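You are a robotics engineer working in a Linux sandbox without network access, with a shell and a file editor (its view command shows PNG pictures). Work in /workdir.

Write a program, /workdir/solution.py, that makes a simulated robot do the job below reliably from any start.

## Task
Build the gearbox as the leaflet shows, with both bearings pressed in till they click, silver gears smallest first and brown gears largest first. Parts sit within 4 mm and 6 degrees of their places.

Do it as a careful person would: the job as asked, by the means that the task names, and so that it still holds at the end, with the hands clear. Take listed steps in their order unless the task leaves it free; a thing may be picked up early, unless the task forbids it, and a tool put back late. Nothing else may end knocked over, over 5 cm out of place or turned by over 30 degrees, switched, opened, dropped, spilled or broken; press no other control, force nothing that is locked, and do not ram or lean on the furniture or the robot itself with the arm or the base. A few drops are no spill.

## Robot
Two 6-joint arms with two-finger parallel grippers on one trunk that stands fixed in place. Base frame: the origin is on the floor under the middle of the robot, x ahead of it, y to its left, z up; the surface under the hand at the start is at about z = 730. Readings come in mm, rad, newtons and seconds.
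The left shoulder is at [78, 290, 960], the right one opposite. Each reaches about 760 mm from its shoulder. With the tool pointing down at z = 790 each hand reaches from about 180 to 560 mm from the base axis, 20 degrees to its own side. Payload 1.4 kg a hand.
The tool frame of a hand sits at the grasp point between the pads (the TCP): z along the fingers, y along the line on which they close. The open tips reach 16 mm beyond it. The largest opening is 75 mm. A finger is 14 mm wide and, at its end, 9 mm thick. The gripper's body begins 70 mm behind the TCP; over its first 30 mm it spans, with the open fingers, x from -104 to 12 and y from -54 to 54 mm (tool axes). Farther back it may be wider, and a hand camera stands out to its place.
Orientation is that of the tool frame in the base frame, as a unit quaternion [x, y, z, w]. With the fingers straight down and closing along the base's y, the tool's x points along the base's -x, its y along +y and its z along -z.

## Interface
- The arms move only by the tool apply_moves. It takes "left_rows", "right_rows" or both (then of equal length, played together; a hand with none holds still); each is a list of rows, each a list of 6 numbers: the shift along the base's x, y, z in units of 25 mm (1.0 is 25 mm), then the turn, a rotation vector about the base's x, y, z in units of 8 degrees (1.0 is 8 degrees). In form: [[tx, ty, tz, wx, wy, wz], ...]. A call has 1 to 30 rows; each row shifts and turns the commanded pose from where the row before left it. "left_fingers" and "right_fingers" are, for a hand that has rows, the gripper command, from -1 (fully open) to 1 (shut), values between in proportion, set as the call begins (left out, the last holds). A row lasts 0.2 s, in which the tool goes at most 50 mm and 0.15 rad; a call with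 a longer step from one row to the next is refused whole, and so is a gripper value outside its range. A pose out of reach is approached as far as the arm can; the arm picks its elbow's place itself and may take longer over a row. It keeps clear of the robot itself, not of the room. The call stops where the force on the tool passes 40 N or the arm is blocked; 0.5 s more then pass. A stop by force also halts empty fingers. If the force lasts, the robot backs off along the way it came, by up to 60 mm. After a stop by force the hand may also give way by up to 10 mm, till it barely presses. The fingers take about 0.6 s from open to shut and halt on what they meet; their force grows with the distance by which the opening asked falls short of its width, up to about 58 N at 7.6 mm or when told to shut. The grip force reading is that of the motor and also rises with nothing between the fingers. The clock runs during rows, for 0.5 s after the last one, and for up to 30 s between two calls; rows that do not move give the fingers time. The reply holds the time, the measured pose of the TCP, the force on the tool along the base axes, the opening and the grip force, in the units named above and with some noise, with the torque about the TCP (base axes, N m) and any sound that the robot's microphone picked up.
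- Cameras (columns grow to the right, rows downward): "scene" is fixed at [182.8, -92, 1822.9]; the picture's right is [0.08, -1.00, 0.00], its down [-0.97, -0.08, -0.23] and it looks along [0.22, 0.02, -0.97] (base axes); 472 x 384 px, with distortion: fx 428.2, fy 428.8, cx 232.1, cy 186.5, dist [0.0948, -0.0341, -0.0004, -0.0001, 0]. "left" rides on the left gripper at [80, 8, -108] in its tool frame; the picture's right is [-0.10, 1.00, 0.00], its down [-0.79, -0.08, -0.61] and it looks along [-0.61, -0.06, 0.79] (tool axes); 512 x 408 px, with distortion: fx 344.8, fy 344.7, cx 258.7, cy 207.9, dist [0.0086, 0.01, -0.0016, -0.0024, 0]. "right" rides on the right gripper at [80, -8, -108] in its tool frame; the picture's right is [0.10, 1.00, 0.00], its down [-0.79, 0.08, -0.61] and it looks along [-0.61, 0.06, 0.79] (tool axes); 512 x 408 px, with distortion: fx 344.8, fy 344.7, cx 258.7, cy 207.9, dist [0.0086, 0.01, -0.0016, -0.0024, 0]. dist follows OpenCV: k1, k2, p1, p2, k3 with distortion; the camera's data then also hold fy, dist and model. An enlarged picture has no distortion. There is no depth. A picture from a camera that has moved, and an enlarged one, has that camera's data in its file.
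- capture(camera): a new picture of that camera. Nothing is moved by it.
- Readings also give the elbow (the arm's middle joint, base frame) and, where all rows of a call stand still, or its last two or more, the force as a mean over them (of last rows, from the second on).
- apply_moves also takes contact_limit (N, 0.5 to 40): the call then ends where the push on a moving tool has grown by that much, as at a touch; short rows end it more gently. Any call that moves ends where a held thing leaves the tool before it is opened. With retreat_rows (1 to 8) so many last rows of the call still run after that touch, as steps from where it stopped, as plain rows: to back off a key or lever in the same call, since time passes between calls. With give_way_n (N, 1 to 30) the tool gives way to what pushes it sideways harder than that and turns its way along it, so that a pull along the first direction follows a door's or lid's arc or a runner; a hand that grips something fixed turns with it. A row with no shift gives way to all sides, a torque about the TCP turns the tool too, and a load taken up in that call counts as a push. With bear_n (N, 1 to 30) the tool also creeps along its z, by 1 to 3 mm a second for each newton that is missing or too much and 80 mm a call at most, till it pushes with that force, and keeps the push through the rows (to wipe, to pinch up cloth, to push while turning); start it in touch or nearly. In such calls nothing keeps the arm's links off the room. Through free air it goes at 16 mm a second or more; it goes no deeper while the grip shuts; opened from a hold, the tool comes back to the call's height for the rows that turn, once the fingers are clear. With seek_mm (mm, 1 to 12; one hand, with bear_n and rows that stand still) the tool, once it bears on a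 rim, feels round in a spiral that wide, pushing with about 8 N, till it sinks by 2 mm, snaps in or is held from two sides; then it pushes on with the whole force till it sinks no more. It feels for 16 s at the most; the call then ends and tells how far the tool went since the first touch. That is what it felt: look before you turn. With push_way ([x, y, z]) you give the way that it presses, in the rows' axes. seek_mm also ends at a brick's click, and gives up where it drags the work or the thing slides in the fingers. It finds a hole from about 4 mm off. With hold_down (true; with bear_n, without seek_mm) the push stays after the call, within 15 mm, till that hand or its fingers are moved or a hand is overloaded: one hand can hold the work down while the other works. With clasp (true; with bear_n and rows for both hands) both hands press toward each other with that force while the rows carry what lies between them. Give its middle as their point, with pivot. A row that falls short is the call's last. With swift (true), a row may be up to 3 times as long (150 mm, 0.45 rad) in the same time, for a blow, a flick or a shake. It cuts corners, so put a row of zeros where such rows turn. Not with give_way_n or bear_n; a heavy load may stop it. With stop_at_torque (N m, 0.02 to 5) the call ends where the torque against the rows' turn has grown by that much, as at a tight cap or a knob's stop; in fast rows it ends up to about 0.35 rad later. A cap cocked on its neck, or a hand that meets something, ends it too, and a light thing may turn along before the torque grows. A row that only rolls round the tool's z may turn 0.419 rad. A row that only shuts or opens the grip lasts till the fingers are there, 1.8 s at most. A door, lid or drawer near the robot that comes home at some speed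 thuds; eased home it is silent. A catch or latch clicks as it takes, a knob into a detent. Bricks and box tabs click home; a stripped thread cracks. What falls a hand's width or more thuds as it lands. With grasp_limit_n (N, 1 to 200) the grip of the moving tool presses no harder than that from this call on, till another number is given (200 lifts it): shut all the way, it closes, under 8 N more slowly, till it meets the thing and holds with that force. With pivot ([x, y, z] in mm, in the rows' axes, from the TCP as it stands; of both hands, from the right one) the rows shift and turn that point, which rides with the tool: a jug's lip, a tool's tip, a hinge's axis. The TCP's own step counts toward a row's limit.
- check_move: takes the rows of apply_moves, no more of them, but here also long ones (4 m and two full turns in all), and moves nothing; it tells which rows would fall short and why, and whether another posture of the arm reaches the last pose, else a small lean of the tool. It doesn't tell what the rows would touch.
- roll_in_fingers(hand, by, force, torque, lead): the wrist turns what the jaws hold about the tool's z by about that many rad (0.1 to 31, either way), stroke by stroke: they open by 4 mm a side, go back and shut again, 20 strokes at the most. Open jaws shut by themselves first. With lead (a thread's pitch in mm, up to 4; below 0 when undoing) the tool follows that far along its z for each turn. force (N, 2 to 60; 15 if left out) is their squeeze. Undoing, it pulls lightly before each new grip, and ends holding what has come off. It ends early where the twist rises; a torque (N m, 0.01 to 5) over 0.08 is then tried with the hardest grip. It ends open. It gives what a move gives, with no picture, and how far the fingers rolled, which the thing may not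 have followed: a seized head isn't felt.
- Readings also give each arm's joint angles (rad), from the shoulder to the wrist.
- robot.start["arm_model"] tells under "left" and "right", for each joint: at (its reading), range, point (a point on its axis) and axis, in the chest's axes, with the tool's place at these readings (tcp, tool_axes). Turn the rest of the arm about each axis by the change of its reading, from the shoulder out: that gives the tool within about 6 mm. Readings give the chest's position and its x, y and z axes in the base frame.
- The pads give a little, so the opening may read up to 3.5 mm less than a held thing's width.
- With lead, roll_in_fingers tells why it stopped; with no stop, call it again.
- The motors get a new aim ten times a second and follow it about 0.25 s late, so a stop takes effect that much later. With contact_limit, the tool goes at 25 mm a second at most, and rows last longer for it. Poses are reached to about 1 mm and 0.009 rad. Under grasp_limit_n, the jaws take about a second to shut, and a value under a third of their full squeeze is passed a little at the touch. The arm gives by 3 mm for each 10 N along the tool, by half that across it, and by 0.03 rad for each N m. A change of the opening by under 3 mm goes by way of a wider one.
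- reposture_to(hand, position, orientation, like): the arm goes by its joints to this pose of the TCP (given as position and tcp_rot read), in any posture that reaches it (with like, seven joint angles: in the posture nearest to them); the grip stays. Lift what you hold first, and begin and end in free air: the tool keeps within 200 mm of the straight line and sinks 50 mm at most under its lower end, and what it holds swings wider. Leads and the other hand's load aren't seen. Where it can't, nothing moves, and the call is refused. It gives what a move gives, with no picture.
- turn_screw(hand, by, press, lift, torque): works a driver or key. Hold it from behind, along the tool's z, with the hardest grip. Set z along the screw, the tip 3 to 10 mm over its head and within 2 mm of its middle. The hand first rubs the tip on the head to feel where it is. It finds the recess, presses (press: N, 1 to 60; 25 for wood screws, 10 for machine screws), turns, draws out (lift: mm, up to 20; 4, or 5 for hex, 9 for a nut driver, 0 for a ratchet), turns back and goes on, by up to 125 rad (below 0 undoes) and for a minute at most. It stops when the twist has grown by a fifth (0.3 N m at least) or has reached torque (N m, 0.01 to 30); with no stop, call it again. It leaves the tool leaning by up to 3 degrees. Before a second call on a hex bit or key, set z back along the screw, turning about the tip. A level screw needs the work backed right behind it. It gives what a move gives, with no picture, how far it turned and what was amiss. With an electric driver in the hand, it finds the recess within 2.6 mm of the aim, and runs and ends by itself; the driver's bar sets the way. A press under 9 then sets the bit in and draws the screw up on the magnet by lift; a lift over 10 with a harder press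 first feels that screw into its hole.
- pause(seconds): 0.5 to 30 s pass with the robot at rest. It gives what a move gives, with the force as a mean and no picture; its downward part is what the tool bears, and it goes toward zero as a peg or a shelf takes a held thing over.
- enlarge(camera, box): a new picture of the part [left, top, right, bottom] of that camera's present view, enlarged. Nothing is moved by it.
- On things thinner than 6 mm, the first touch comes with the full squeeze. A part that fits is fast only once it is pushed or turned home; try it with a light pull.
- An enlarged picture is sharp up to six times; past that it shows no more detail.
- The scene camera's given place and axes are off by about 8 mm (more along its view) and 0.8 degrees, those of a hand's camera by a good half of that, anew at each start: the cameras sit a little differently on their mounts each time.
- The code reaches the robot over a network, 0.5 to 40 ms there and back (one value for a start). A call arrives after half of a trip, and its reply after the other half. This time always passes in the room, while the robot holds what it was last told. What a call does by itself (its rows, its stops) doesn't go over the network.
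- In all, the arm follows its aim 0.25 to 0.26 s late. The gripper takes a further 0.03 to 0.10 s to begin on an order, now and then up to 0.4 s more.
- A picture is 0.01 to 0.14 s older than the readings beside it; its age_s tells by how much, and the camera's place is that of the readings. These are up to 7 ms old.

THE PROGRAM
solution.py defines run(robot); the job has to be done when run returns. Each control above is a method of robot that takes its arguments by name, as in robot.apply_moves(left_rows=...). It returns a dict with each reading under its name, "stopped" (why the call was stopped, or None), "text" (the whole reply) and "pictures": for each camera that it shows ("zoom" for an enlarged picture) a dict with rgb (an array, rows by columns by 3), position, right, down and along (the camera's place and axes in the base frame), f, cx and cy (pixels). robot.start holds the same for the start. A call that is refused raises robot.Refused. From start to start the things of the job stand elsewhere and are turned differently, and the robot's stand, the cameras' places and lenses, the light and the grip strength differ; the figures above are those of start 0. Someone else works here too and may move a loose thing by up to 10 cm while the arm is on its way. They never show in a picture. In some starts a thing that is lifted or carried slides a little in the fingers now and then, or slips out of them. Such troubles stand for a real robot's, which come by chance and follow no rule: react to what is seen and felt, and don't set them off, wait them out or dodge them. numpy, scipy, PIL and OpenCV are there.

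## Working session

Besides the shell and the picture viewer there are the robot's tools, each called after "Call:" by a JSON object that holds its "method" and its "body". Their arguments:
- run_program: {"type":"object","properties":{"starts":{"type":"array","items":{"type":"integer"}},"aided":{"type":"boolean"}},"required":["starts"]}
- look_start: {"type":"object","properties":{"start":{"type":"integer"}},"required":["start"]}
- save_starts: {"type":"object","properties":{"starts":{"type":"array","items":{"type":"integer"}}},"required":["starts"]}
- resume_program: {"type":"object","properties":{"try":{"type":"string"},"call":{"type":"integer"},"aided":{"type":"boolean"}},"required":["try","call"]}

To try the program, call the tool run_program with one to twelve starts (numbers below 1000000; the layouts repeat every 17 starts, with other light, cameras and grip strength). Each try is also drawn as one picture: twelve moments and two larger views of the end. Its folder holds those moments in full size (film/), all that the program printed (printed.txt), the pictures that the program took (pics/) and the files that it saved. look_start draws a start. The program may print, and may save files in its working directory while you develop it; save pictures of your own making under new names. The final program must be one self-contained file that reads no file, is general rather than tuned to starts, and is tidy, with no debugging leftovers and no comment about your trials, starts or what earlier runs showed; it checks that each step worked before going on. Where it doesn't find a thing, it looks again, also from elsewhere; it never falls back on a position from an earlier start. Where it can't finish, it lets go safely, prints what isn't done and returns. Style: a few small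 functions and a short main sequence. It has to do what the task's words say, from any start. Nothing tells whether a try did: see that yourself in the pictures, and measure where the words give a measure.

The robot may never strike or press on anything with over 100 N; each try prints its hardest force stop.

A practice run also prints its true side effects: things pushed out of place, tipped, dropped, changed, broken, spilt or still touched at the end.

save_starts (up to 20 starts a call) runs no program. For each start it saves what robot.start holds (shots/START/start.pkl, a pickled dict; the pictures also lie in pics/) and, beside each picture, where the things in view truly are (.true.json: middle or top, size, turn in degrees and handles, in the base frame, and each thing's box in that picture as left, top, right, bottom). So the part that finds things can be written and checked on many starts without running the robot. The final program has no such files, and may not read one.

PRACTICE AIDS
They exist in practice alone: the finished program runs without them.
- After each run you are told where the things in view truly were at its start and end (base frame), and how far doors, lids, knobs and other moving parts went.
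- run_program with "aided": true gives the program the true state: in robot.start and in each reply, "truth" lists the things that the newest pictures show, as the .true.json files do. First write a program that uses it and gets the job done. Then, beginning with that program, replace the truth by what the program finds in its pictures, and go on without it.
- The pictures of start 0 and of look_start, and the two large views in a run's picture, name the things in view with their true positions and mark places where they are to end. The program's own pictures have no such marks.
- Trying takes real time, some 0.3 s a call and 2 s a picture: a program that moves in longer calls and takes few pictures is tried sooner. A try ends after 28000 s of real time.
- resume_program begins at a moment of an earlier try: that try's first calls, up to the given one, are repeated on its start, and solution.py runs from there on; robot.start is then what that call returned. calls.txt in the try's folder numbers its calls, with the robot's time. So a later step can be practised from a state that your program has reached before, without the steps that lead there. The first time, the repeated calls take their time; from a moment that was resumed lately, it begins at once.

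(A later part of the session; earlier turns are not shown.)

```bash
cd /workdir/src; cat d_arm.py e_bench.py
```

```text
# ---------------------------------------------------------------- an arm

DETAIL = 4.5                # pixels to the mm, at the most
SLAB = (170, 893)           # x and z of the front edge of the trunk, on which the arms stand
BULK = np.array([(x, y, z, 0) for x in (-104, 12) for y in (-54, 54) for z in (-70, -100)]      # the hand, as balls
                + [(0, 54, -30, 0), (0, -54, -30, 0), (80, 0, -108, 0), (80, 0, -135, 0)]
                + [(-44, 0, -110, 55), (-44, 0, -167, 50)], float)
FINGER = ((16, -7, 8), (4, -28, 8), (-12, -44, 15), (-60, -80, 28))     # z, the x of its back, its thickness
TIPS = np.array([[0.0, 0, 12]])
MIDDLE = np.array([400, 0, TABLE])                      # of the work
DOUBTS = np.repeat([8, 3, 2, 1.5, 1], [3, 3, 1, 6, 3])  # how large each of the error_terms may be


def camera_pose(picture):
    result = pose(picture["position"])
    result[:3, :3] = Rotation.from_matrix(np.c_[picture["right"], picture["down"], picture["along"]]).as_matrix()
    return result


def hand_lumps(opening):
    """The fingers' sections, the gripper's body and its camera, as lumps of eight corners in the tool frame."""
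    cuts = np.array([[(x, opening / 2 + y, z) for x in (back, 7) for y in (0, thick)] for z, back, thick in FINGER])
    boxes = (((-108, 16), (-58, 58), (-66, -130)), ((64, 96), (-26, 26), (-102, -142)))
    return ([np.vstack(ends) * (1, side, 1) for ends in zip(cuts, cuts[1:]) for side in (1, -1)]
            + [np.array([(x, y, z) for x in xs for y in ys for z in zs], float) for xs, ys, zs in boxes])


class Arm:
    """One arm with its camera. Its readings are corrected by what the pictures have shown."""

    def __init__(self, robot, name):
        self.robot, self.name, self.reply = robot, name, robot.start
        self.side = 1 if name == "left" else -1
        self.base = np.array([60.0, 300.0 * self.side, 960.0])
        picture = robot.start["pictures"][name]
        self.f, self.centre = picture["f"], np.array([picture["cx"], picture["cy"]])
        self.read_camera = camera_pose(picture)
        self.mount = self.read_mount = inv(self.read_tool()) @ self.read_camera
        self.errors, self.doubts, self.rest_error = np.zeros(len(DOUBTS)), np.diag(DOUBTS ** 2), np.zeros(6)
        self.gauged, self.bumps = False, 0
        self.clicks = 0                         # bearings heard to snap in, less those heard to pop out
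        self.held, self.grip = None, None       # the part in the fingers, and its pose in the tool frame
        self.spoilt = False                     # whether this hold has had its chance

    def read_tool(self):
        rotation = Rotation.from_quat(self.reply[self.name + "_tcp_rot"]).as_rotvec(degrees=True)
        return pose(self.reply[self.name + "_position"], rotation)

    @property
    def opening(self):
        return self.reply[self.name + "_width"]

    @property
    def tool(self):
        read = self.read_camera @ inv(self.mount)
        return nudged(read, read[:3, 3], *np.split(self.error_terms(read) @ self.errors + self.rest_error, 2))

    def skeleton(self, tools):
        """The wrist's place, and the directions outward, to the left and along the link that carries it."""
        wrist = carry(tools, (-44, 0, -166.7))
        out = unit((wrist - self.base) * (1, 1, 0))
        left = np.cross(UP, out)
        return wrist, out, left, unit(np.cross(left, np.cross(tools[..., :3, 2], left)))

    def error_terms(self, tool):
        """How the tool is shifted and turned by errors in the arm's stand, its joints' zeros and its camera's mount."""
        wrist, out, left, link = self.skeleton(tool)
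        tcp, own = tool[:3, 3], tool[:3, :3].T
        axes = [(MIDDLE, UP), (self.base, UP), (self.base + 20 * out, left), (self.reply[self.name + "_elbow"], left),
                (wrist - 73.7 * link, left), (wrist, np.cross(left, link)), (wrist, own[2])] + [(tcp, axis) for axis in own]
        turns = [np.r_[np.radians(np.cross(axis, tcp - point)), axis] for point, axis in axes]
        return np.vstack([np.c_[np.vstack([np.eye(3), own]), np.zeros((6, 3))]] + turns).T

    def learn(self, true_tool):
        """A step of a Kalman filter for the errors. What they don't explain holds till the arm travels on."""
        read = self.read_camera @ inv(self.mount)
        terms, error = self.error_terms(read), np.r_[(true_tool - read)[:3, 3], rotation_of(true_tool @ inv(read))]
        gain = self.doubts @ terms.T @ inv(terms @ self.doubts @ terms.T + np.diag([4] * 3 + [0.3] * 3))
        self.errors = self.errors + gain @ (error - terms @ self.errors)
        self.doubts = self.doubts - gain @ terms @ self.doubts
        self.rest_error = error - terms @ self.errors

    def strain(self, tools):
        """How near the joints are to their ends, and the hand to the trunk: 0 is easy, above 1 is out of reach."""
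        tools = nudged(tools, MIDDLE, -self.errors[:3], -self.errors[6] * UP)
        wrist, out, left, link = self.skeleton(tools)
        x, z, ahead, arm = tools[..., :3, 0], tools[..., :3, 2], np.cross(left, link), wrist - 73.7 * link - self.base
        far, high = dot(arm, out) - 20, arm[..., 2]
        span = np.hypot(far, high)
        bend = np.arccos(np.clip((span ** 2 - 264 ** 2 - 252.2 ** 2) / (2 * 264 * 252.2), -1, 1))
        shoulder = np.arctan2(far, high) - np.arctan2(252.2 * np.sin(bend), 264 + 252.2 * np.cos(bend))
        nod = np.pi - np.arctan2(dot(z, out), -z[..., 2]) - shoulder - bend - 0.24
        roll = np.arctan2(dot(np.cross(ahead, x), z), dot(ahead, x))
        beyond = carry(tools, BULK[:, :3])[..., ::2] - SLAB
        gap = (norm(np.maximum(beyond, 0), axis=-1) + np.minimum(beyond.max(-1), 0) - BULK[:, 3]).min(-1)
        return np.max([(span - 470) / 44, (200 - span) / 60, (abs(nod) - 1.3) / 0.2, (abs(roll) - 1.5) / 0.48,
                       (shoulder - 1.6) / 0.4, (-0.5 - shoulder) / 0.5, (abs(dot(z, left)) - 0.5) / 0.45,
                       (38 - gap) / 30, 0 * span], axis=0)

    def send(self, rows, **options):
        rows = (np.array(rows, float) / ((25,) * 3 + (8,) * 3)).tolist()
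        self.note(self.robot.apply_moves(**{self.name + "_rows": rows}, **options))
        part = self.held
        if part and self.opening < 0.4 * part.width:
            self.open(part.width + 14)
            raise Lost(part)
        return self.reply["stopped"]

    def note(self, reply):
        self.reply = reply
        self.read_camera = self.read_tool() @ self.read_mount
        heard = reply["text"].partition("heard:")[2].partition("\n")[0]
        self.clicks += heard.count("snap") - heard.count("pop")

    def rest(self, seconds):
        self.note(self.robot.pause(seconds=seconds))

    def polar(self, tool):
        spoke = tool[:3, 3] - self.base
        wrist = Rotation.from_matrix((turn("z", -heading(spoke)) @ tool @ DOWN)[:3, :3]).as_euler("YXZ", degrees=True)
        return np.r_[heading(spoke), norm(spoke[:2]), spoke[2], wrist]

    def from_polar(self, values):
        angle, far, high, pitch, side, roll = np.transpose(values)
        spoke = pose(self.base) @ turn("z", angle) @ pose(np.stack([far, 0 * far, high], -1))
        return spoke @ turn("y", pitch) @ turn("x", side) @ turn("z", roll) @ DOWN

    def move(self, target, pace=1.0):
        """Goes to the pose on an arc round the arm's base. It swings while it is drawn in, and rises early."""
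        start, end = self.polar(self.tool), self.polar(target)
        outward, upward = np.sign(end - start)[1:3]
        haste = np.array([outward, -outward, upward] + [-outward] * 3)
        for count in range(1, 200):
            share = (1 - np.cos(np.linspace(0, np.pi, count + 1)))[:, None] / 2
            path = self.from_polar(start + (share + 0.9 * haste * share * (1 - share)) * (end - start))
            rows = np.c_[np.diff(path[:, :3, 3], axis=0), rotation_of(path[1:] @ inv(path[:-1]))]
            if norm(rows[:, :3], axis=1).max() < 42 * pace and norm(rows[:, 3:], axis=1).max() < 8.3:
                break
        for first in range(0, count, 30):
            if self.send(rows[first:first + 30]):
                self.bumps += 1
                raise (Setback if self.bumps < 4 else GiveUp)(f"the {self.name} arm was stopped on its way")

    def travel(self, target, pace=1.0):
        """A move through free air, after which the arm has come to rest. Tells whether it got there."""
        stretched = max(self.strain(target), self.strain(self.tool)) > 0.6
        self.rest_error = np.zeros(6)
        for leeway in (12, 25):
            self.move(target, pace * (0.5 if stretched else 1))
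            self.rest(2.0 if stretched else 0.5)
            if norm((target - self.tool)[:3, 3]) < leeway:
                return True
        return False

    def nudge(self, goal, limit=14, exact=False):
        """A slow move, which ends at a touch. An exact one always arrives from the same side,
        so that the friction in the joints always holds the tool back alike."""
        loop = np.r_[4 * self.skeleton(goal)[2] + 8 * UP, 0, 0, 0] * exact
        step = np.r_[(goal - self.tool)[:3, 3], rotation_of(goal @ inv(self.tool))] + loop
        count = int(min(max(norm(step[:3]) / 4.5, norm(step[3:]) / 3) + 1, 26))
        self.send([step / count] * count + [0 * loop, 0 * loop, -loop / 2, -loop / 2] * exact, contact_limit=limit)
        if self.strain(self.tool) > 0.6:
            self.rest(1.5)

    def bear_down(self, force, **options):
        self.send(np.zeros((10, 6)), bear_n=force, push_way=[0, 0, -1], **options)

    def open(self, opening):
        if self.held:
            self.held.pose, self.held = self.tool @ self.grip, None
        self.send(np.zeros((3, 6)), **{self.name + "_fingers": max(1 - opening / 37.5, -1)})

    def shut(self, part):
        """Grips the part, which the pads centre and square."""
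        grip = inv(self.tool) @ part.pose
        pinch = carry(grip, (0, 0, part.grip_height))
        square = np.degrees(np.cross(grip[:3, 2], unit(grip[:3, 2] * (1, 0, 1))))
        self.held, self.grip, self.spoilt = part, nudged(grip, pinch, pinch * (0, -1, 0), square), False
        self.send(np.zeros((5, 6)), **{self.name + "_fingers": 1})

    def held_lumps(self, tool):
        return [carry(tool @ self.grip, lump) for lump in self.held.body()] if self.held else []

    def lumps(self):
        *fingers, body, _ = hand_lumps(self.opening)
        return [carry(self.tool, lump) for lump in fingers + [body[::2]]] + self.held_lumps(self.tool)

    def park(self):
        home = self.from_polar(np.array([45.0 * self.side, 200, 40, 0, 0, 0]))
        if norm((home - self.tool)[:3, 3]) > 40:
            self.move(home)

    def view_pose(self, point, distance, swing=0.0, liked_pitch=0.0):
        """A tool pose from which the camera has the point in the free half of its picture."""
        pitch, extra = (grid.ravel() for grid in np.meshgrid(np.arange(0, 50, 5.0), np.arange(0, 200, 10.0)))
        tools = turn("z", heading(point - self.base) + swing) @ turn("y", -pitch) @ DOWN
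        sight = np.outer(distance + extra, unit(np.array([0, -0.3, 1]))) @ self.mount[:3, :3].T + self.mount[:3, 3]
        tools[:, :3, 3] = point - np.einsum("nij,nj->ni", tools[:, :3, :3], sight)
        cost = abs(pitch - liked_pitch) + extra / 3 + 1000 * np.maximum(self.strain(tools) - 0.5, 0)
        cost += 1e4 * (tools[:, 2, 3] < SAFE + 16)
        return tools[cost.argmin()]

    def sees(self, part, placed):
        """Whether the part, at this pose, is in the camera's picture and not seen too much from the side."""
        local = inv(self.tool @ self.mount) @ placed
        sight = unit(carry(local, part.middle))
        return all(abs(sight[:2]) < (0.65 * sight[2], 0.52 * sight[2])) and -sight @ local[:3, 2] > part.steepest - 0.17

    def look(self, points=None, width=100):
        """A picture of at least that width, enlarged round the points or else round the upper middle."""
        middle = np.array([256.0, 0])
        if points is not None:
            local = carry(inv(self.tool @ self.mount), points)
            pixels = local[:, :2] / np.maximum(local[:, 2:], 20) * self.f + self.centre
            middle = (pixels.min(0) + pixels.max(0)) / 2
            width = min(max(*np.ptp(pixels, axis=0) * (1, 1.25), width, 512 * self.f / DETAIL / local[:, 2].mean()), 510)
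        size = np.array([width, width / 1.25])
        corner = np.clip(middle - size / 2, 0, (512, 408) - size)
        picture = self.robot.enlarge(camera=self.name, box=np.r_[corner, corner + size].round().tolist())
        picture = picture["pictures"]["zoom"]
        self.read_camera = camera_pose(picture)
        view = View(picture, self.tool @ self.mount)
        view.hide(self.lumps())
        return view

    def gauge_fingers(self):
        """Finds where the fingers truly are for the camera. Tells whether they were seen."""
        fingers = Fingers(self.opening)
        view = self.look(carry(self.tool, np.vstack(fingers.outline)[:, :3]))
        view.hide([])
        guesses = self.tool @ pose(RANDOM.normal(0, 4.5, (3000, 3)))
        guesses = guesses[np.argsort(-view.rate(fingers, guesses, 0))[:6]]
        fits = np.array([view.snap(fingers, guess, (8, 5, 3, 2, 2), 1e12) for guess in guesses])
        scores = view.rate(fingers, fits)
        if scores.max() > fingers.good:
            self.mount, self.gauged = inv(fits[scores.argmax()]) @ view.camera, True
        return self.gauged


# ---------------------------------------------------------------- what is on the table

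GRID = np.array([[1.0, 0, 0], [0, 1, 700], [0, 0, 1]])      # from the table's x and y to a map's pixels
GRID_SIZE = (1100, 1400)
GRID_X, GRID_Y = np.meshgrid(*(np.arange(size, dtype=np.float32) - GRID[axis, 2] for axis, size in enumerate(GRID_SIZE)))


def map_values(image, points):
    u, v = np.moveaxis(points[..., :2] + GRID[:2, 2] + 0.5, -1, 0).astype(int)
    return image[v.clip(0, GRID_SIZE[1] - 1), u.clip(0, GRID_SIZE[0] - 1)]


def footprint(lump):
    return cv2.convexHull(np.round(lump[:, :2] + GRID[:2, 2]).astype(np.int32))


class Bench:
    """The arms, and what they have seen of the housing, the parts and the table."""

    def __init__(self, robot):
        self.arms = [Arm(robot, "left"), Arm(robot, "right")]
        self.busy = self.arms[0]
        self.housing, self.parts = Housing(), leaflet_parts()
        self.clutter = np.ones(GRID_SIZE[::-1], np.float32)

    def use(self, arm):
        for other in self.arms:
            if other is not arm:
                other.park()
        self.busy = arm
        return arm

    def nearest_arm(self, point):
        return self.use(min(self.arms, key=lambda arm: norm(point - arm.base)))

    def seat(self, part):
        return self.housing.pose @ part.seat

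    def stack(self, y):
        """The parts on the axis at this y of the housing that are in it, from the bottom up."""
        return [part for part in self.parts if part.seat[1, 3] == y and (part.fitted or part.placed)]

    def loose(self):
        """Whether there is a bearing in the housing that has not clicked, or has popped out since."""
        return sum(arm.clicks for arm in self.arms) < sum(part.fitted or part.placed for part in self.parts[:2])

    def next_part(self):
        waiting = [part for part in self.parts if part.in_the_way] + [part for part in self.parts if not part.fitted]
        return self.busy.held or next(iter(waiting), None)

    def off_seat(self, part):
        """How far from its place the part was last seen: under 1 it sits, under 4 it is nearly in.
        It can't lie too deep, so that counts for little."""
        x, y, z = part.place - carry(self.seat(part), part.middle)
        return max(norm((x, y, max(z, z / 3))) / 3, tilt_of(part.pose) / 5)

    def in_reach(self, points):
        """Whether the points lie where the parts are laid out round the housing."""
        x, y, _ = np.moveaxis(points - self.housing.pose[:3, 3], -1, 0)
        return (-170 < x) & (x < 325) & (abs(y) < 430)

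    def look(self, arm, thing=None, margin=0.0, width=100, placed=None):
        """A picture round the thing, in which the hand and what is built up above the thing don't count."""
        points = None if thing is None else carry(thing.pose if placed is None else placed, np.vstack(thing.body()))
        if margin:
            points = np.vstack([points + margin * step for step in np.vstack([np.eye(3), -np.eye(3)])])
        view = arm.look(points, width)
        level = np.vstack(thing.lumps())[:, 2].max() if thing in self.parts else TABLE
        built = [lump for part in self.parts if part.fitted and part is not thing for lump in part.lumps()]
        built += self.housing.lumps()[-2:] if thing in self.parts else []
        view.hide(arm.lumps() + [np.maximum(lump, (-1e4, -1e4, level)) for lump in built if lump[:, 2].max() > level + 3])
        return view

    def sight_housing(self, arm, slack, expected=None):
        """Looks at the housing and corrects the arm's readings by it. Tells whether it was seen."""
        housing = self.housing
        expected = housing.pose if expected is None else expected
        view = self.look(arm, housing, slack, placed=expected)
        housing.seen_from(carry(inv(expected), view.eye))
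        score, seen = view.follow(housing, expected, slack)
        if score > housing.good:
            housing.pose = pose(np.r_[seen[:2, 3], TABLE]) if housing.pose is None else housing.pose
            arm.learn(housing.pose @ inv(seen) @ arm.tool)
        return score > housing.good

    def find_housing(self, arm):
        """Searches for the housing from one place after another, and checks a find from close up."""
        self.use(arm)
        for x, y in ((400, 0), (340, 100), (460, -100), (460, 100), (340, -100), (400, 0)):
            point = np.array([x, y, TABLE]) if self.housing.pose is None else self.housing.place
            arm.travel(arm.view_pose(point, 420, y / 10))
            if arm.gauged or arm.gauge_fingers():
                self.housing.seen_from(1e4 * UP)
                if any(self.sight_housing(arm, 6, seen) for _, seen in arm.look(None, 510).search(self.housing)):
                    return self.calibrate(arm)
        raise Setback(f"the {arm.name} hand's camera did not find the housing and its own fingers")

    def calibrate(self, arm):
        """Sights the housing in several postures, so that the arm's errors show."""
        for distance, swing, pitch in ((320, 0, 0), (260, 45, 0), (260, 35, 30), (260, -35, 30), (260, -45, 0)):
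            arm.travel(arm.view_pose(self.housing.place, distance, swing * arm.side, pitch))
            self.sight_housing(arm, 15)

    def track(self, arm, part, slack, grace=0.13):
        """Looks closely at the part where it should be, and tells whether it is there."""
        view = self.look(arm, part, slack + 6)
        score, seen = view.follow(part, part.pose, slack)
        near = norm(carry(seen, part.middle) - part.place) < slack + 3
        if view.believes(part, score + grace * near, seen):
            part.pose, part.score = part.steadied(seen, np.eye(4)), score
            return True
        return False

    def scan(self, arm, view, parts):
        """Searches the picture for these parts. A find at a new place is checked from close up."""
        finds = [(score, part, seen) for part in parts for score, seen in view.search(part, self.in_reach)]
        for score, part, seen in sorted(finds, key=lambda find: -find[0]):
            middle, before = carry(seen, part.middle), part.pose
            rivals = [other for other in self.parts if other is not part and other.pose is not None
                      and norm(other.place - middle) < other.radius + part.radius - 3]
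            same = before is not None and norm(part.place - middle) < 30
            if part not in parts or any(rival.score > score for rival in rivals):
                continue
            if before is not None and not same and score < max(part.good, part.score - 0.1):
                continue
            part.pose = seen
            if same or self.track(arm, part, 3, 0):
                parts = [other for other in parts if other is not part]
                for rival in rivals:
                    rival.pose = rival.pose if rival.fitted else None
            else:
                part.pose = before

    def note_clutter(self, view, middle, radius):
        """Enters the picture's strong edges round this point in the map of the table."""
        to_picture = (view.lens @ inv(view.camera) @ pose((0, 0, TABLE + 6)))[:, [0, 1, 3]] @ inv(GRID)
        layers = np.dstack([cv2.GaussianBlur(view.field[..., 2] ** 10 * view.shown, (0, 0), 1), view.shown])
        layers = cv2.warpPerspective(layers, to_picture, GRID_SIZE, flags=cv2.INTER_LINEAR | cv2.WARP_INVERSE_MAP)
        fresh = (layers[..., 1] > 0.9) & (np.hypot(GRID_X - middle[0], GRID_Y - middle[1]) < radius)
        self.clutter[fresh] = cv2.dilate(layers[..., 0], np.ones((5, 5)))[fresh]

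    def survey(self, wanted, near=None):
        """Looks over the table, cell by cell and then from other sides, till the wanted parts are found."""
        for shift, swing in ((0, 0), (-60, 25), (45, -25)):
            cells = [self.housing.pose[:3, 3] + (x + shift, y * side + shift * side / 2, 0) for side in (1, -1)
                     for x, y in ((-60, 90), (-60, 270), (90, 270), (240, 270), (240, 90), (90, 90))]
            for cell in cells if near is None else sorted(cells, key=lambda cell: norm(cell - near)):
                missing = [part for part in wanted if part.pose is None]
                if not missing and (near is not None or swing):
                    return
                arm = self.nearest_arm(cell)
                arm.travel(arm.view_pose(cell, 340, swing * arm.side))
                view = self.look(arm, width=300)
                self.note_clutter(view, cell, 160)
                self.scan(arm, view, [part for part in self.parts if part.pose is None])

    def find_again(self, part):
        """Looks for a part that has gone: in its seat, if it may have fallen there, and all over the table."""
        if part.last_place is not None and norm((part.last_place - self.seat(part)[:3, 3])[:2]) < 30:
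            part.pose = self.seat(part)
            self.busy.travel(self.busy.view_pose(part.place, 250))
            if self.sight_housing(self.busy, 12) and self.track(self.busy, part, 25):
                part.placed = True
                return
            part.pose = None
        self.survey([part], part.last_place)
        if part.pose is None:
            raise GiveUp(f"the {part.name} was not found")
```

```bash
cd /workdir/src; cat f_plan.py
```

```text
# ---------------------------------------------------------------- planning

MARGINS = ((0, HOPELESS), (2, 15), (4, 6), (8, 2), (16, 1), (28, 0.5))     # the price of coming that close to a thing
STYLES = ((0, 14, 0, False), (6, 7, 0, False), (10, 12, 8, False), (10, 12, -8, False),    # of taking a part: the price,
          (16, 12, 0, True), (20, 7, 0, True), (24, 10, 8, True), (24, 10, -8, True))      # play, skew, whether high up


def skin(corners, step):
    """Points all over the surface of a lump of eight corners."""
    points = np.reshape(corners, (2, 2, 2, 3)).astype(float)
    for axis in range(3):
        first, last = np.moveaxis(points, axis, 0)
        points = np.moveaxis(np.linspace(first, last, int(norm(last - first, axis=-1).max() / step) + 2), 0, axis)
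    outer = np.ones(points.shape[:3], bool)
    outer[1:-1, 1:-1, 1:-1] = False
    return points[outer]


def hand_points(opening):
    """Points on the fingers and their way in, the gripper's body and its camera, in the tool frame."""
    way_in = [(x, side * (opening / 2 - 4), 16) for x in (-6, 0, 6) for side in (1, -1)]
    return np.vstack([skin(lump, step) for lump, step in zip(hand_lumps(opening), [7] * 4 + [11] * 4)] + [way_in])


def raised(tools, height):
    return pose(np.multiply.outer(height, (0, 0, 1))) @ tools


def aloft(arm, tools, points):
    """The poses, raised till the points are at a safe height, and drawn back as suits the arm and its camera."""
    lift = np.maximum(SAFE - carry(tools, points)[..., 2].min(-1, keepdims=True), 0)
    back, inward = tools[..., :3, 2] * (-1, -1, 0), unit((arm.base - tools[..., :3, 3]) * (1, 1, 0))
    options = np.array([pose(lift * ((0, 0, 1) + slope * back) + pull * inward) @ tools
                        for pull in (0, 20, 40, 60) for slope in (0.8, 0.4, 0)])
    best = np.maximum(arm.strain(options), 0.6).argmin(0)
    return np.take_along_axis(options, best[None, ..., None, None], 0)[0]


class Relief:
    """Height maps of all that the hand must not touch, grown by each of the margins."""

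    def __init__(self, bench, but, later=False):
        """With later, it is as it will be when the turn of the part that is left out has come."""
        lumps = bench.housing.lumps()
        for index, part in enumerate(bench.parts):
            placed = bench.seat(part) if later and index < bench.parts.index(but) else part.pose
            if part is not but and placed is not None:
                lumps += [carry(placed, lump) for lump in part.body()]
        lumps.sort(key=lambda lump: lump[:, 2].max())
        x, y = GRID_X - bench.housing.place[0], GRID_Y - bench.housing.place[1]
        beside, corner = np.maximum(x - 315, abs(y) - 410), np.minimum(x - 170, abs(y) - 405)
        self.maps, self.clutter = [], bench.clutter
        for margin, _ in MARGINS:       # outside the parts' area stand other things, the tall ones far off
            self.maps.append(TABLE + np.maximum(2.5 * (beside + margin), 20 * (corner + margin)).clip(0))
            for lump in lumps:
                cv2.fillConvexPoly(self.maps[-1], footprint(lump), lump[:, 2].max())
                cv2.polylines(self.maps[-1], [footprint(lump)], True, lump[:, 2].max(), 2 * margin + 1)

    def cost(self, points):
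        """For each set of points, how close it comes to things, and how cluttered the table is under it."""
        close = sum(price * (points[..., 2] < map_values(heights, points)).any(-1)
                    for heights, (_, price) in zip(self.maps, MARGINS))
        low = np.clip((TABLE + 30 - points[..., 2]) / 20, 0, 1)
        return close + 10 * (map_values(self.clutter, points) * low).max(-1)


def strain_cost(arm, tools, rise):
    strain = np.maximum(arm.strain(tools), arm.strain(raised(tools, rise)))
    return 30 * np.maximum(strain - 0.3, 0) ** 2 + 1.5 * strain + HOPELESS * (strain > 1)


def effort(arm, relief, tools, opening, rise):
    """The cost of coming down on each pose from so much above it."""
    cost = strain_cost(arm, tools, rise)
    able, points = cost < HOPELESS, hand_points(opening)
    if able.any():
        near = raised(tools[able], rise)
        high = aloft(arm, near, points[::5])
        between = 0.6 * near + 0.4 * high
        cost[able] += (relief.cost(carry(tools[able], points)) + 0.3 * relief.cost(carry(between, points[::2]))
                       + HOPELESS * (np.maximum(arm.strain(high), arm.strain(between)) > 1))
    return cost


def seat_effort(bench, arm, relief, part, holds):
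    """For each hold, the least cost of taking the part to its seat, and the pose it then has there."""
    seats = bench.seat(part) @ turn("z", np.arange(0, 360, 10 if part.round else 180))
    tools = raised(seats[:, None] @ holds, part.lowered)
    cost = effort(arm, relief, tools, part.width + 8, part.entry - part.lowered)
    return cost.min(0) + part.hold_cost(holds), seats[cost.argmin(0)]


def onward_cost(bench, arm, relief, part, detour):
    """For each way of holding the part, the cost of taking it to its seat, or of setting it down to take it anew."""
    holds = part.holds()[0]
    return np.minimum(seat_effort(bench, arm, relief, part, holds)[0], detour + 0.3 * part.hold_cost(holds))


def plan_pick(bench, part, later=False):
    """The best way to take the part: its cost, the arm, the tool's pose in the part's frame and the fingers' play."""
    relief, plans = Relief(bench, part, later), []
    onward = [onward_cost(bench, arm, relief, part, part.detour) for arm in bench.arms]
    for price, play, skew, high in STYLES:
        if any(plan[0] < price for plan in plans):
            break
        holds = part.holds(skew=skew)
        tools = raised(part.pose, max(-part.clearance(), 0) + high * part.spare) @ holds
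        price += tilt_of(tools @ DOWN) / 30
        for tool in part.tried:
            price += 10 * np.exp(-(angle_between(tools, tool) / 25) ** 2 - (norm(part.place - tool[:3, 3]) / 60) ** 2)
        for arm, rest in zip(bench.arms, onward):
            cost = effort(arm, relief, tools, part.width + play, part.rise(part.pose))
            cost += price + rest + angle_between(tools, arm.tool) / 60
            plans.append((cost.min(), arm, holds.reshape(-1, 4, 4)[cost.argmin()], play))
    return min(plans, key=lambda plan: plan[0])


def plan_retake(bench, part, places):
    """For each of these poses of the part, the least cost of taking it there and onward, and the tool's pose."""
    relief, holds, costs, tools = Relief(bench, part, True), part.holds(), [], []
    under_table = carry(places[0] @ holds, hand_points(part.width + 14)[::3])[..., 2].min(-1) < TABLE
    holds, under_table = (values[::3 if part.round else 1] for values in (holds, under_table))
    for arm in bench.arms:
        onward = onward_cost(bench, arm, relief, part, 30) + HOPELESS * under_table
        for best in np.argsort(onward, axis=None)[:8]:
            tools.append(places @ holds.reshape(-1, 4, 4)[best])
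            costs.append(onward.flat[best] + strain_cost(arm, tools[-1], 30))
    return np.min(costs, 0).clip(0, 70), np.array(tools)[np.argmin(costs, 0), np.arange(len(places))]


def plan_spot(bench, arm, part, laid):
    """The cost and the tool's pose of setting the held part down at the best free place, to be taken again there."""
    relief = Relief(bench, part)
    free = ((bench.clutter < 0.3) & (relief.maps[0] <= TABLE)).astype(np.uint8)
    _, fields, sizes, _ = cv2.connectedComponentsWithStats(free)     # a small field is the top of something
    room = cv2.distanceTransform(free * (sizes[:, -1] > 20000)[fields], cv2.DIST_L2, 5)
    spots = bench.housing.pose[:3, 3] + [(x, y, 0) for x in range(-80, 240, 16) for y in range(-320, 340, 16)]
    spots = spots[np.argsort(-map_values(room, spots))[:300]]
    places = (pose(spots)[:, None] @ turn("z", np.arange(0, 360, 20)) @ laid).reshape(-1, 4, 4)
    cost, again = plan_retake(bench, part, places)
    cost += np.maximum(28 - map_values(room, carry(places, np.vstack(part.body())[::3])).min(1), 0) ** 2 / 25
    grips = turn("z", np.arange(0, 360, 5)) @ inv(arm.grip)
    tools = raised(places @ (grips[(laid @ grips)[:, 2, 2].argmin()] if part.round else grips[0]), 3)
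    best = np.argsort(cost + strain_cost(arm, tools, 30) + 3 * RANDOM.random(len(cost)))[:500]
    cost = cost[best] + effort(arm, relief, tools[best], part.width + 14, 30)
    cost += Relief(bench, part, True).cost(carry(again[best], hand_points(part.width + 14))).clip(0, 30)
    return cost.min(), raised(tools[best[cost.argmin()]], -3)
```

```bash
cd /workdir/src; cat g_skills.py
```

```text
# ---------------------------------------------------------------- handling a part

def steer(arm, aim, points, tolerance, tries=5):
    """Looks and moves in turn till these points of the tool are over those of the pose that aim gives.
    Tells how far off it ends."""
    for done in range(tries + 1):
        goal = aim()
        shifts, angle = carry(goal, points) - carry(arm.tool, points), angle_between(goal, arm.tool)
        off = max(norm(shifts[:, :2], axis=1).max(), abs(shifts[:, 2].mean()) - 2.5, angle / 1.5)
        if off < tolerance * (1 + 0.15 * done) or done == tries:
            return off
        arm.nudge(goal, exact=True)


def load_points(arm):
    return np.vstack([hand_points(arm.opening)] + arm.held_lumps(np.eye(4)))


def rise_clear(arm):
    """Goes straight up as far as the arm easily can, then back to a safe height."""
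    points = load_points(arm)
    lack = SAFE - carry(arm.tool, points)[:, 2].min()
    if lack > 8:
        heights = np.linspace(min(lack, 22), lack, 20)
        arm.move(raised(arm.tool, heights[arm.strain(raised(arm.tool, heights)) < 0.7].max(initial=heights[0])), 0.3)
        arm.travel(aloft(arm, arm.tool, points), 0.6)


def come_over(bench, arm, goal, rise):
    """Travels to the safe height over the goal."""
    if not bench.use(arm).travel(aloft(arm, raised(goal, rise), load_points(arm)), 0.6 if arm.held else 1.0):
        raise Setback(f"the {arm.name} arm did not get where it was sent")


def look_over(bench, arm, part):
    """Brings the map up to date round the part, which may have been moved."""
    bench.use(arm).travel(arm.view_pose(part.place, 230))
    if norm(part.place - bench.housing.place) < 190:
        bench.sight_housing(arm, 15)
    if not bench.track(arm, part, 18):
        raise Lost(part)
    view = bench.look(arm, part, 90)
    view.hide(arm.lumps() + part.lumps())
    bench.scan(arm, view, [other for other in bench.parts if other is not part and not other.fitted])
    bench.note_clutter(view, part.place, part.size + 70)
    cv2.fillConvexPoly(bench.clutter, footprint(np.vstack(part.lumps())), 0)


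def reach_for(bench, arm, part, hold, play):
    """Steers the open fingers down to their hold on the part."""
    like, rise = part.pose, part.rise(part.pose)

    def aim(height, slack=5):
        if arm.sees(part, part.pose) and not bench.track(arm, part, slack) and height:
            raise Lost(part)
        return raised(part.turned_like(part.pose, like) @ hold, height)

    arm.nudge(raised(like @ hold, rise + 16), exact=True)
    arm.nudge(aim(rise, 10), exact=True)
    if steer(arm, lambda: aim(rise), TIPS, play / 7) > 5:
        raise Setback(f"the hand did not get over the {part.name}")
    miss = (part.turned_like(part.pose, like) @ hold - arm.tool)[:3, 3]
    for grace in (0, 0, part.spare, part.spare + 1):
        arm.nudge(pose(miss) @ arm.tool)
        miss = (aim(0) - arm.tool)[:3, 3]
        if abs(miss[2]) < max(part.leeway, grace + 1) and norm(miss[:2]) < 3 + grace / 2:
            return
        miss *= 0.8
    raise Setback(f"the fingers did not get down round the {part.name}")


def pick(bench, part):
    """Takes the part and lifts it."""
    arm = plan_pick(bench, part)[1]
    look_over(bench, arm, part)
    cost, arm, hold, play = plan_pick(bench, part)
    part.tried.append(part.pose @ hold)
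    if cost > HOPELESS:
        raise Setback(f"there is no way to take the {part.name}")
    come_over(bench, arm, part.pose @ hold, part.rise(part.pose))
    arm.open(part.width + play)
    reach_for(bench, arm, part, hold, play)
    arm.shut(part)
    part.tried.pop()
    rise_clear(arm)


def check_hold(arm):
    """Finds how the part sits in the fingers, unless it can't be seen there. Tells whether all is well."""
    part = arm.held
    if not arm.sees(part, arm.tool @ arm.grip):
        return True
    view = arm.look(np.vstack(arm.held_lumps(arm.tool)), 200)
    view.hide([])
    for slack in (4, 15):
        expected = arm.tool @ arm.grip
        score, seen = view.follow(part, expected, slack)
        if view.believes(part, score + 0.13, seen):
            arm.grip = inv(arm.tool) @ part.steadied(seen, expected)
            return True
    return False


def gauged(bench, arm, goal):
    """Hands the goal back once the housing has shown where the tool truly is."""
    if not any(bench.sight_housing(arm, slack) for slack in (4, 12, 20)):
        raise Setback("lost sight of the housing")
    return goal


def lower(bench, arm, part, seated, width):
    """Lowers the part from over its seat, feeling round for it if need be. Tells whether it is caught there."""
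    def miss():
        goal = gauged(bench, arm, seated)
        return (carry(arm.tool @ arm.grip, part.guides) - carry(goal @ arm.grip, part.guides)).mean(0)

    height = part.lowered if isinstance(part, Gear) else -6
    arm.nudge(raised(arm.tool, seated[2, 3] + height - arm.tool[2, 3]), limit=13)
    offset = miss()
    if isinstance(part, Bearing) or offset[2] > part.caught:
        arm.bear_down(15, seek_mm=width)
        offset = miss()
    return offset[2] < part.caught and norm(offset[:2]) < (2.2 if isinstance(part, Bearing) else 5)


def place(bench, arm, part, like):
    """Takes the held part to its seat, and lets go once it is caught there."""
    def over_seat(height):
        return raised(part.turned_like(bench.seat(part), like) @ inv(arm.grip), height)

    come_over(bench, arm, over_seat(0), part.entry)
    arm.nudge(over_seat(part.entry + (4 if bench.sight_housing(arm, 10) else 14)), exact=True)
    for width in (6, 9, 9):
        check_hold(arm)
        if steer(arm, lambda: gauged(bench, arm, over_seat(part.entry)), carry(arm.grip, part.guides), 0.9, 6) > 4:
            continue
        if lower(bench, arm, part, over_seat(0), width):
            arm.open(part.width + 8)
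            part.placed = True
            return rise_clear(arm)
        arm.move(raised(arm.tool, (over_seat(part.entry + 8) - arm.tool)[2, 3]), 0.2)
    for below in bench.stack(part.seat[1, 3])[-1:]:
        below.fitted, below.placed = False, True
    raise Setback(f"the {part.name} did not go in")


def set_down(bench, arm):
    """Puts the held part on a free spot of the table."""
    part = arm.held
    cost, goal = min((plan_spot(bench, arm, part, laid) for laid in part.lays()), key=lambda plan: plan[0])
    if cost > HOPELESS:
        raise Setback(f"there is no room to set the {part.name} down")
    cv2.fillConvexPoly(bench.clutter, footprint(np.vstack(arm.held_lumps(goal))), 1)
    come_over(bench, arm, goal, 30)
    arm.nudge(raised(goal, 25))
    arm.nudge(raised(goal, -15), limit=8)
    if norm((arm.tool - goal)[:3, 3]) > 14:
        raise Setback(f"the {part.name} did not get down to the table")
    arm.open(part.width + 14)
    rise_clear(arm)


def deliver(bench, arm, part):
    """Takes the held part to its seat or, if its turn has not come or the hold is no good, to the table."""
    if not arm.spoilt:
        arm.spoilt, part.in_the_way = True, False
        if not check_hold(arm):
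            raise Setback(f"can't tell how the {part.name} sits in the fingers")
        if not all(other.fitted for other in bench.parts[:bench.parts.index(part)]):
            return set_down(bench, arm)
        cost, seats = seat_effort(bench, arm, Relief(bench, part), part, inv(arm.grip)[None])
        if cost[0] < part.detour + 8:
            return place(bench, arm, part, seats[0])
    part.detour = min(2 * part.detour, 60)
    set_down(bench, arm)


def press(bench, arm, part, force):
    """Pushes on a bearing with both fingertips, one of them on its high side, or on the top of its shaft."""
    opening = 1.3 * part.radius if isinstance(part, Bearing) else 0
    tools = bench.seat(part) @ part.holds(part.height + part.depth).reshape(-1, 4, 4)
    cost = effort(arm, Relief(bench, part), raised(tools, 1), opening, 10) + (tilt_of(tools @ DOWN) / 10) ** 2
    cost += angle_between(tools, arm.tool) / 30 + 60 * abs(tools[:, :2, 0] @ part.pose[:2, 2])
    goal = raised(tools[cost.argmin()], 14)
    come_over(bench, arm, goal, 0)
    arm.open(opening)
    arm.nudge(goal, exact=True)
    steer(arm, lambda: gauged(bench, arm, goal), TIPS, 1.5)
    clicks = arm.clicks
    arm.nudge(raised(arm.tool, -24), limit=12)
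    if arm.clicks <= clicks:
        arm.bear_down(force)
    rise_clear(arm)


def inspect(bench, part):
    """Looks how the part lies in the housing, if need be from several sides. Tells how far off it is."""
    arm, offs = bench.busy, []
    for swing in (None, 0, 40, -40):
        if swing is not None:
            arm.travel(arm.view_pose(part.place, 230, swing))
        if bench.sight_housing(arm, 10) and (bench.track(arm, part, 8) or bench.track(arm, part, 20)):
            offs.append(bench.off_seat(part))
            if offs[-1] < 1 or offs[-1] > 1.6 or len(offs) == 2:
                return offs[-1]
    raise Lost(part)


def make_fast(bench, part):
    """Sees that the part sits, and presses the bearings till each has clicked, this part's first."""
    off = inspect(bench, part)
    if off < 4 and bench.loose():
        y = part.seat[1, 3] or bench.parts[0].seat[1, 3]
        for force in (20, 30):
            for pressed in bench.stack(y)[:2][-1:] + bench.stack(-y)[:2][-1:]:
                if bench.loose():
                    press(bench, bench.busy, pressed, force)
        off = inspect(bench, part)
    part.fitted = off < 1 and not (isinstance(part, Bearing) and bench.loose() and part.steps < 12)
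    part.placed = False


def recover(bench, part, setback):
    """Takes note of a part that has gone, and brings the hand to a safe height."""
    for _ in range(3):
        print(f"Trying again: {setback}.")
        if isinstance(setback, Lost) and part.pose is not None:
            part.last_place, part.pose, part.placed = part.place, None, False
        try:
            bench.busy.rest(1.0)
            return rise_clear(bench.busy)
        except Setback as further:
            setback = further
    raise GiveUp(f"the {bench.busy.name} arm is stuck")


def shut_in(bench, part):
    """Whether the part could be taken now, but hardly once the gearbox has grown."""
    if part.pose is None or norm(part.place - bench.housing.place) > 220:
        return False
    later = plan_pick(bench, part, later=True)[0]
    return later > 25 and later > plan_pick(bench, part)[0] + 3


def work_on(bench, part):
    """Does what the part needs next."""
    part.steps += 1
    if part.steps > 36:
        raise GiveUp(f"the {part.name} could not be brought to its place")
    try:
        if bench.busy.held:
            deliver(bench, bench.busy, part)
        elif part.pose is None:
            bench.find_again(part)
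        elif part.placed:
            make_fast(bench, part)
        else:
            pick(bench, part)
    except Setback as setback:
        recover(bench, part, setback)


def withdraw(bench):
    """Sets down what a hand still holds, and takes both hands out of the way."""
    for arm in bench.arms:
        try:
            rise_clear(arm)
            if arm.held:
                set_down(bench, arm)
            arm.park()
        except (Setback, GiveUp) as setback:
            print(f"Could not withdraw: {setback}.")


def run(robot):
    bench = Bench(robot)
    try:
        for arm in bench.arms:
            bench.find_housing(arm)
        bench.survey(bench.parts)
        for part in bench.parts[3:]:
            part.in_the_way = shut_in(bench, part)
        while part := bench.next_part():
            work_on(bench, part)
        print("The gearbox is built" + (", but a bearing would not click." if bench.loose() else "."))
    except (GiveUp, Setback, robot.Refused) as reason:
        missing = ", ".join(part.name for part in bench.parts if not part.fitted)
        print(f"Stopped, as {reason}. Not built in: {missing}.")
    withdraw(bench)
```

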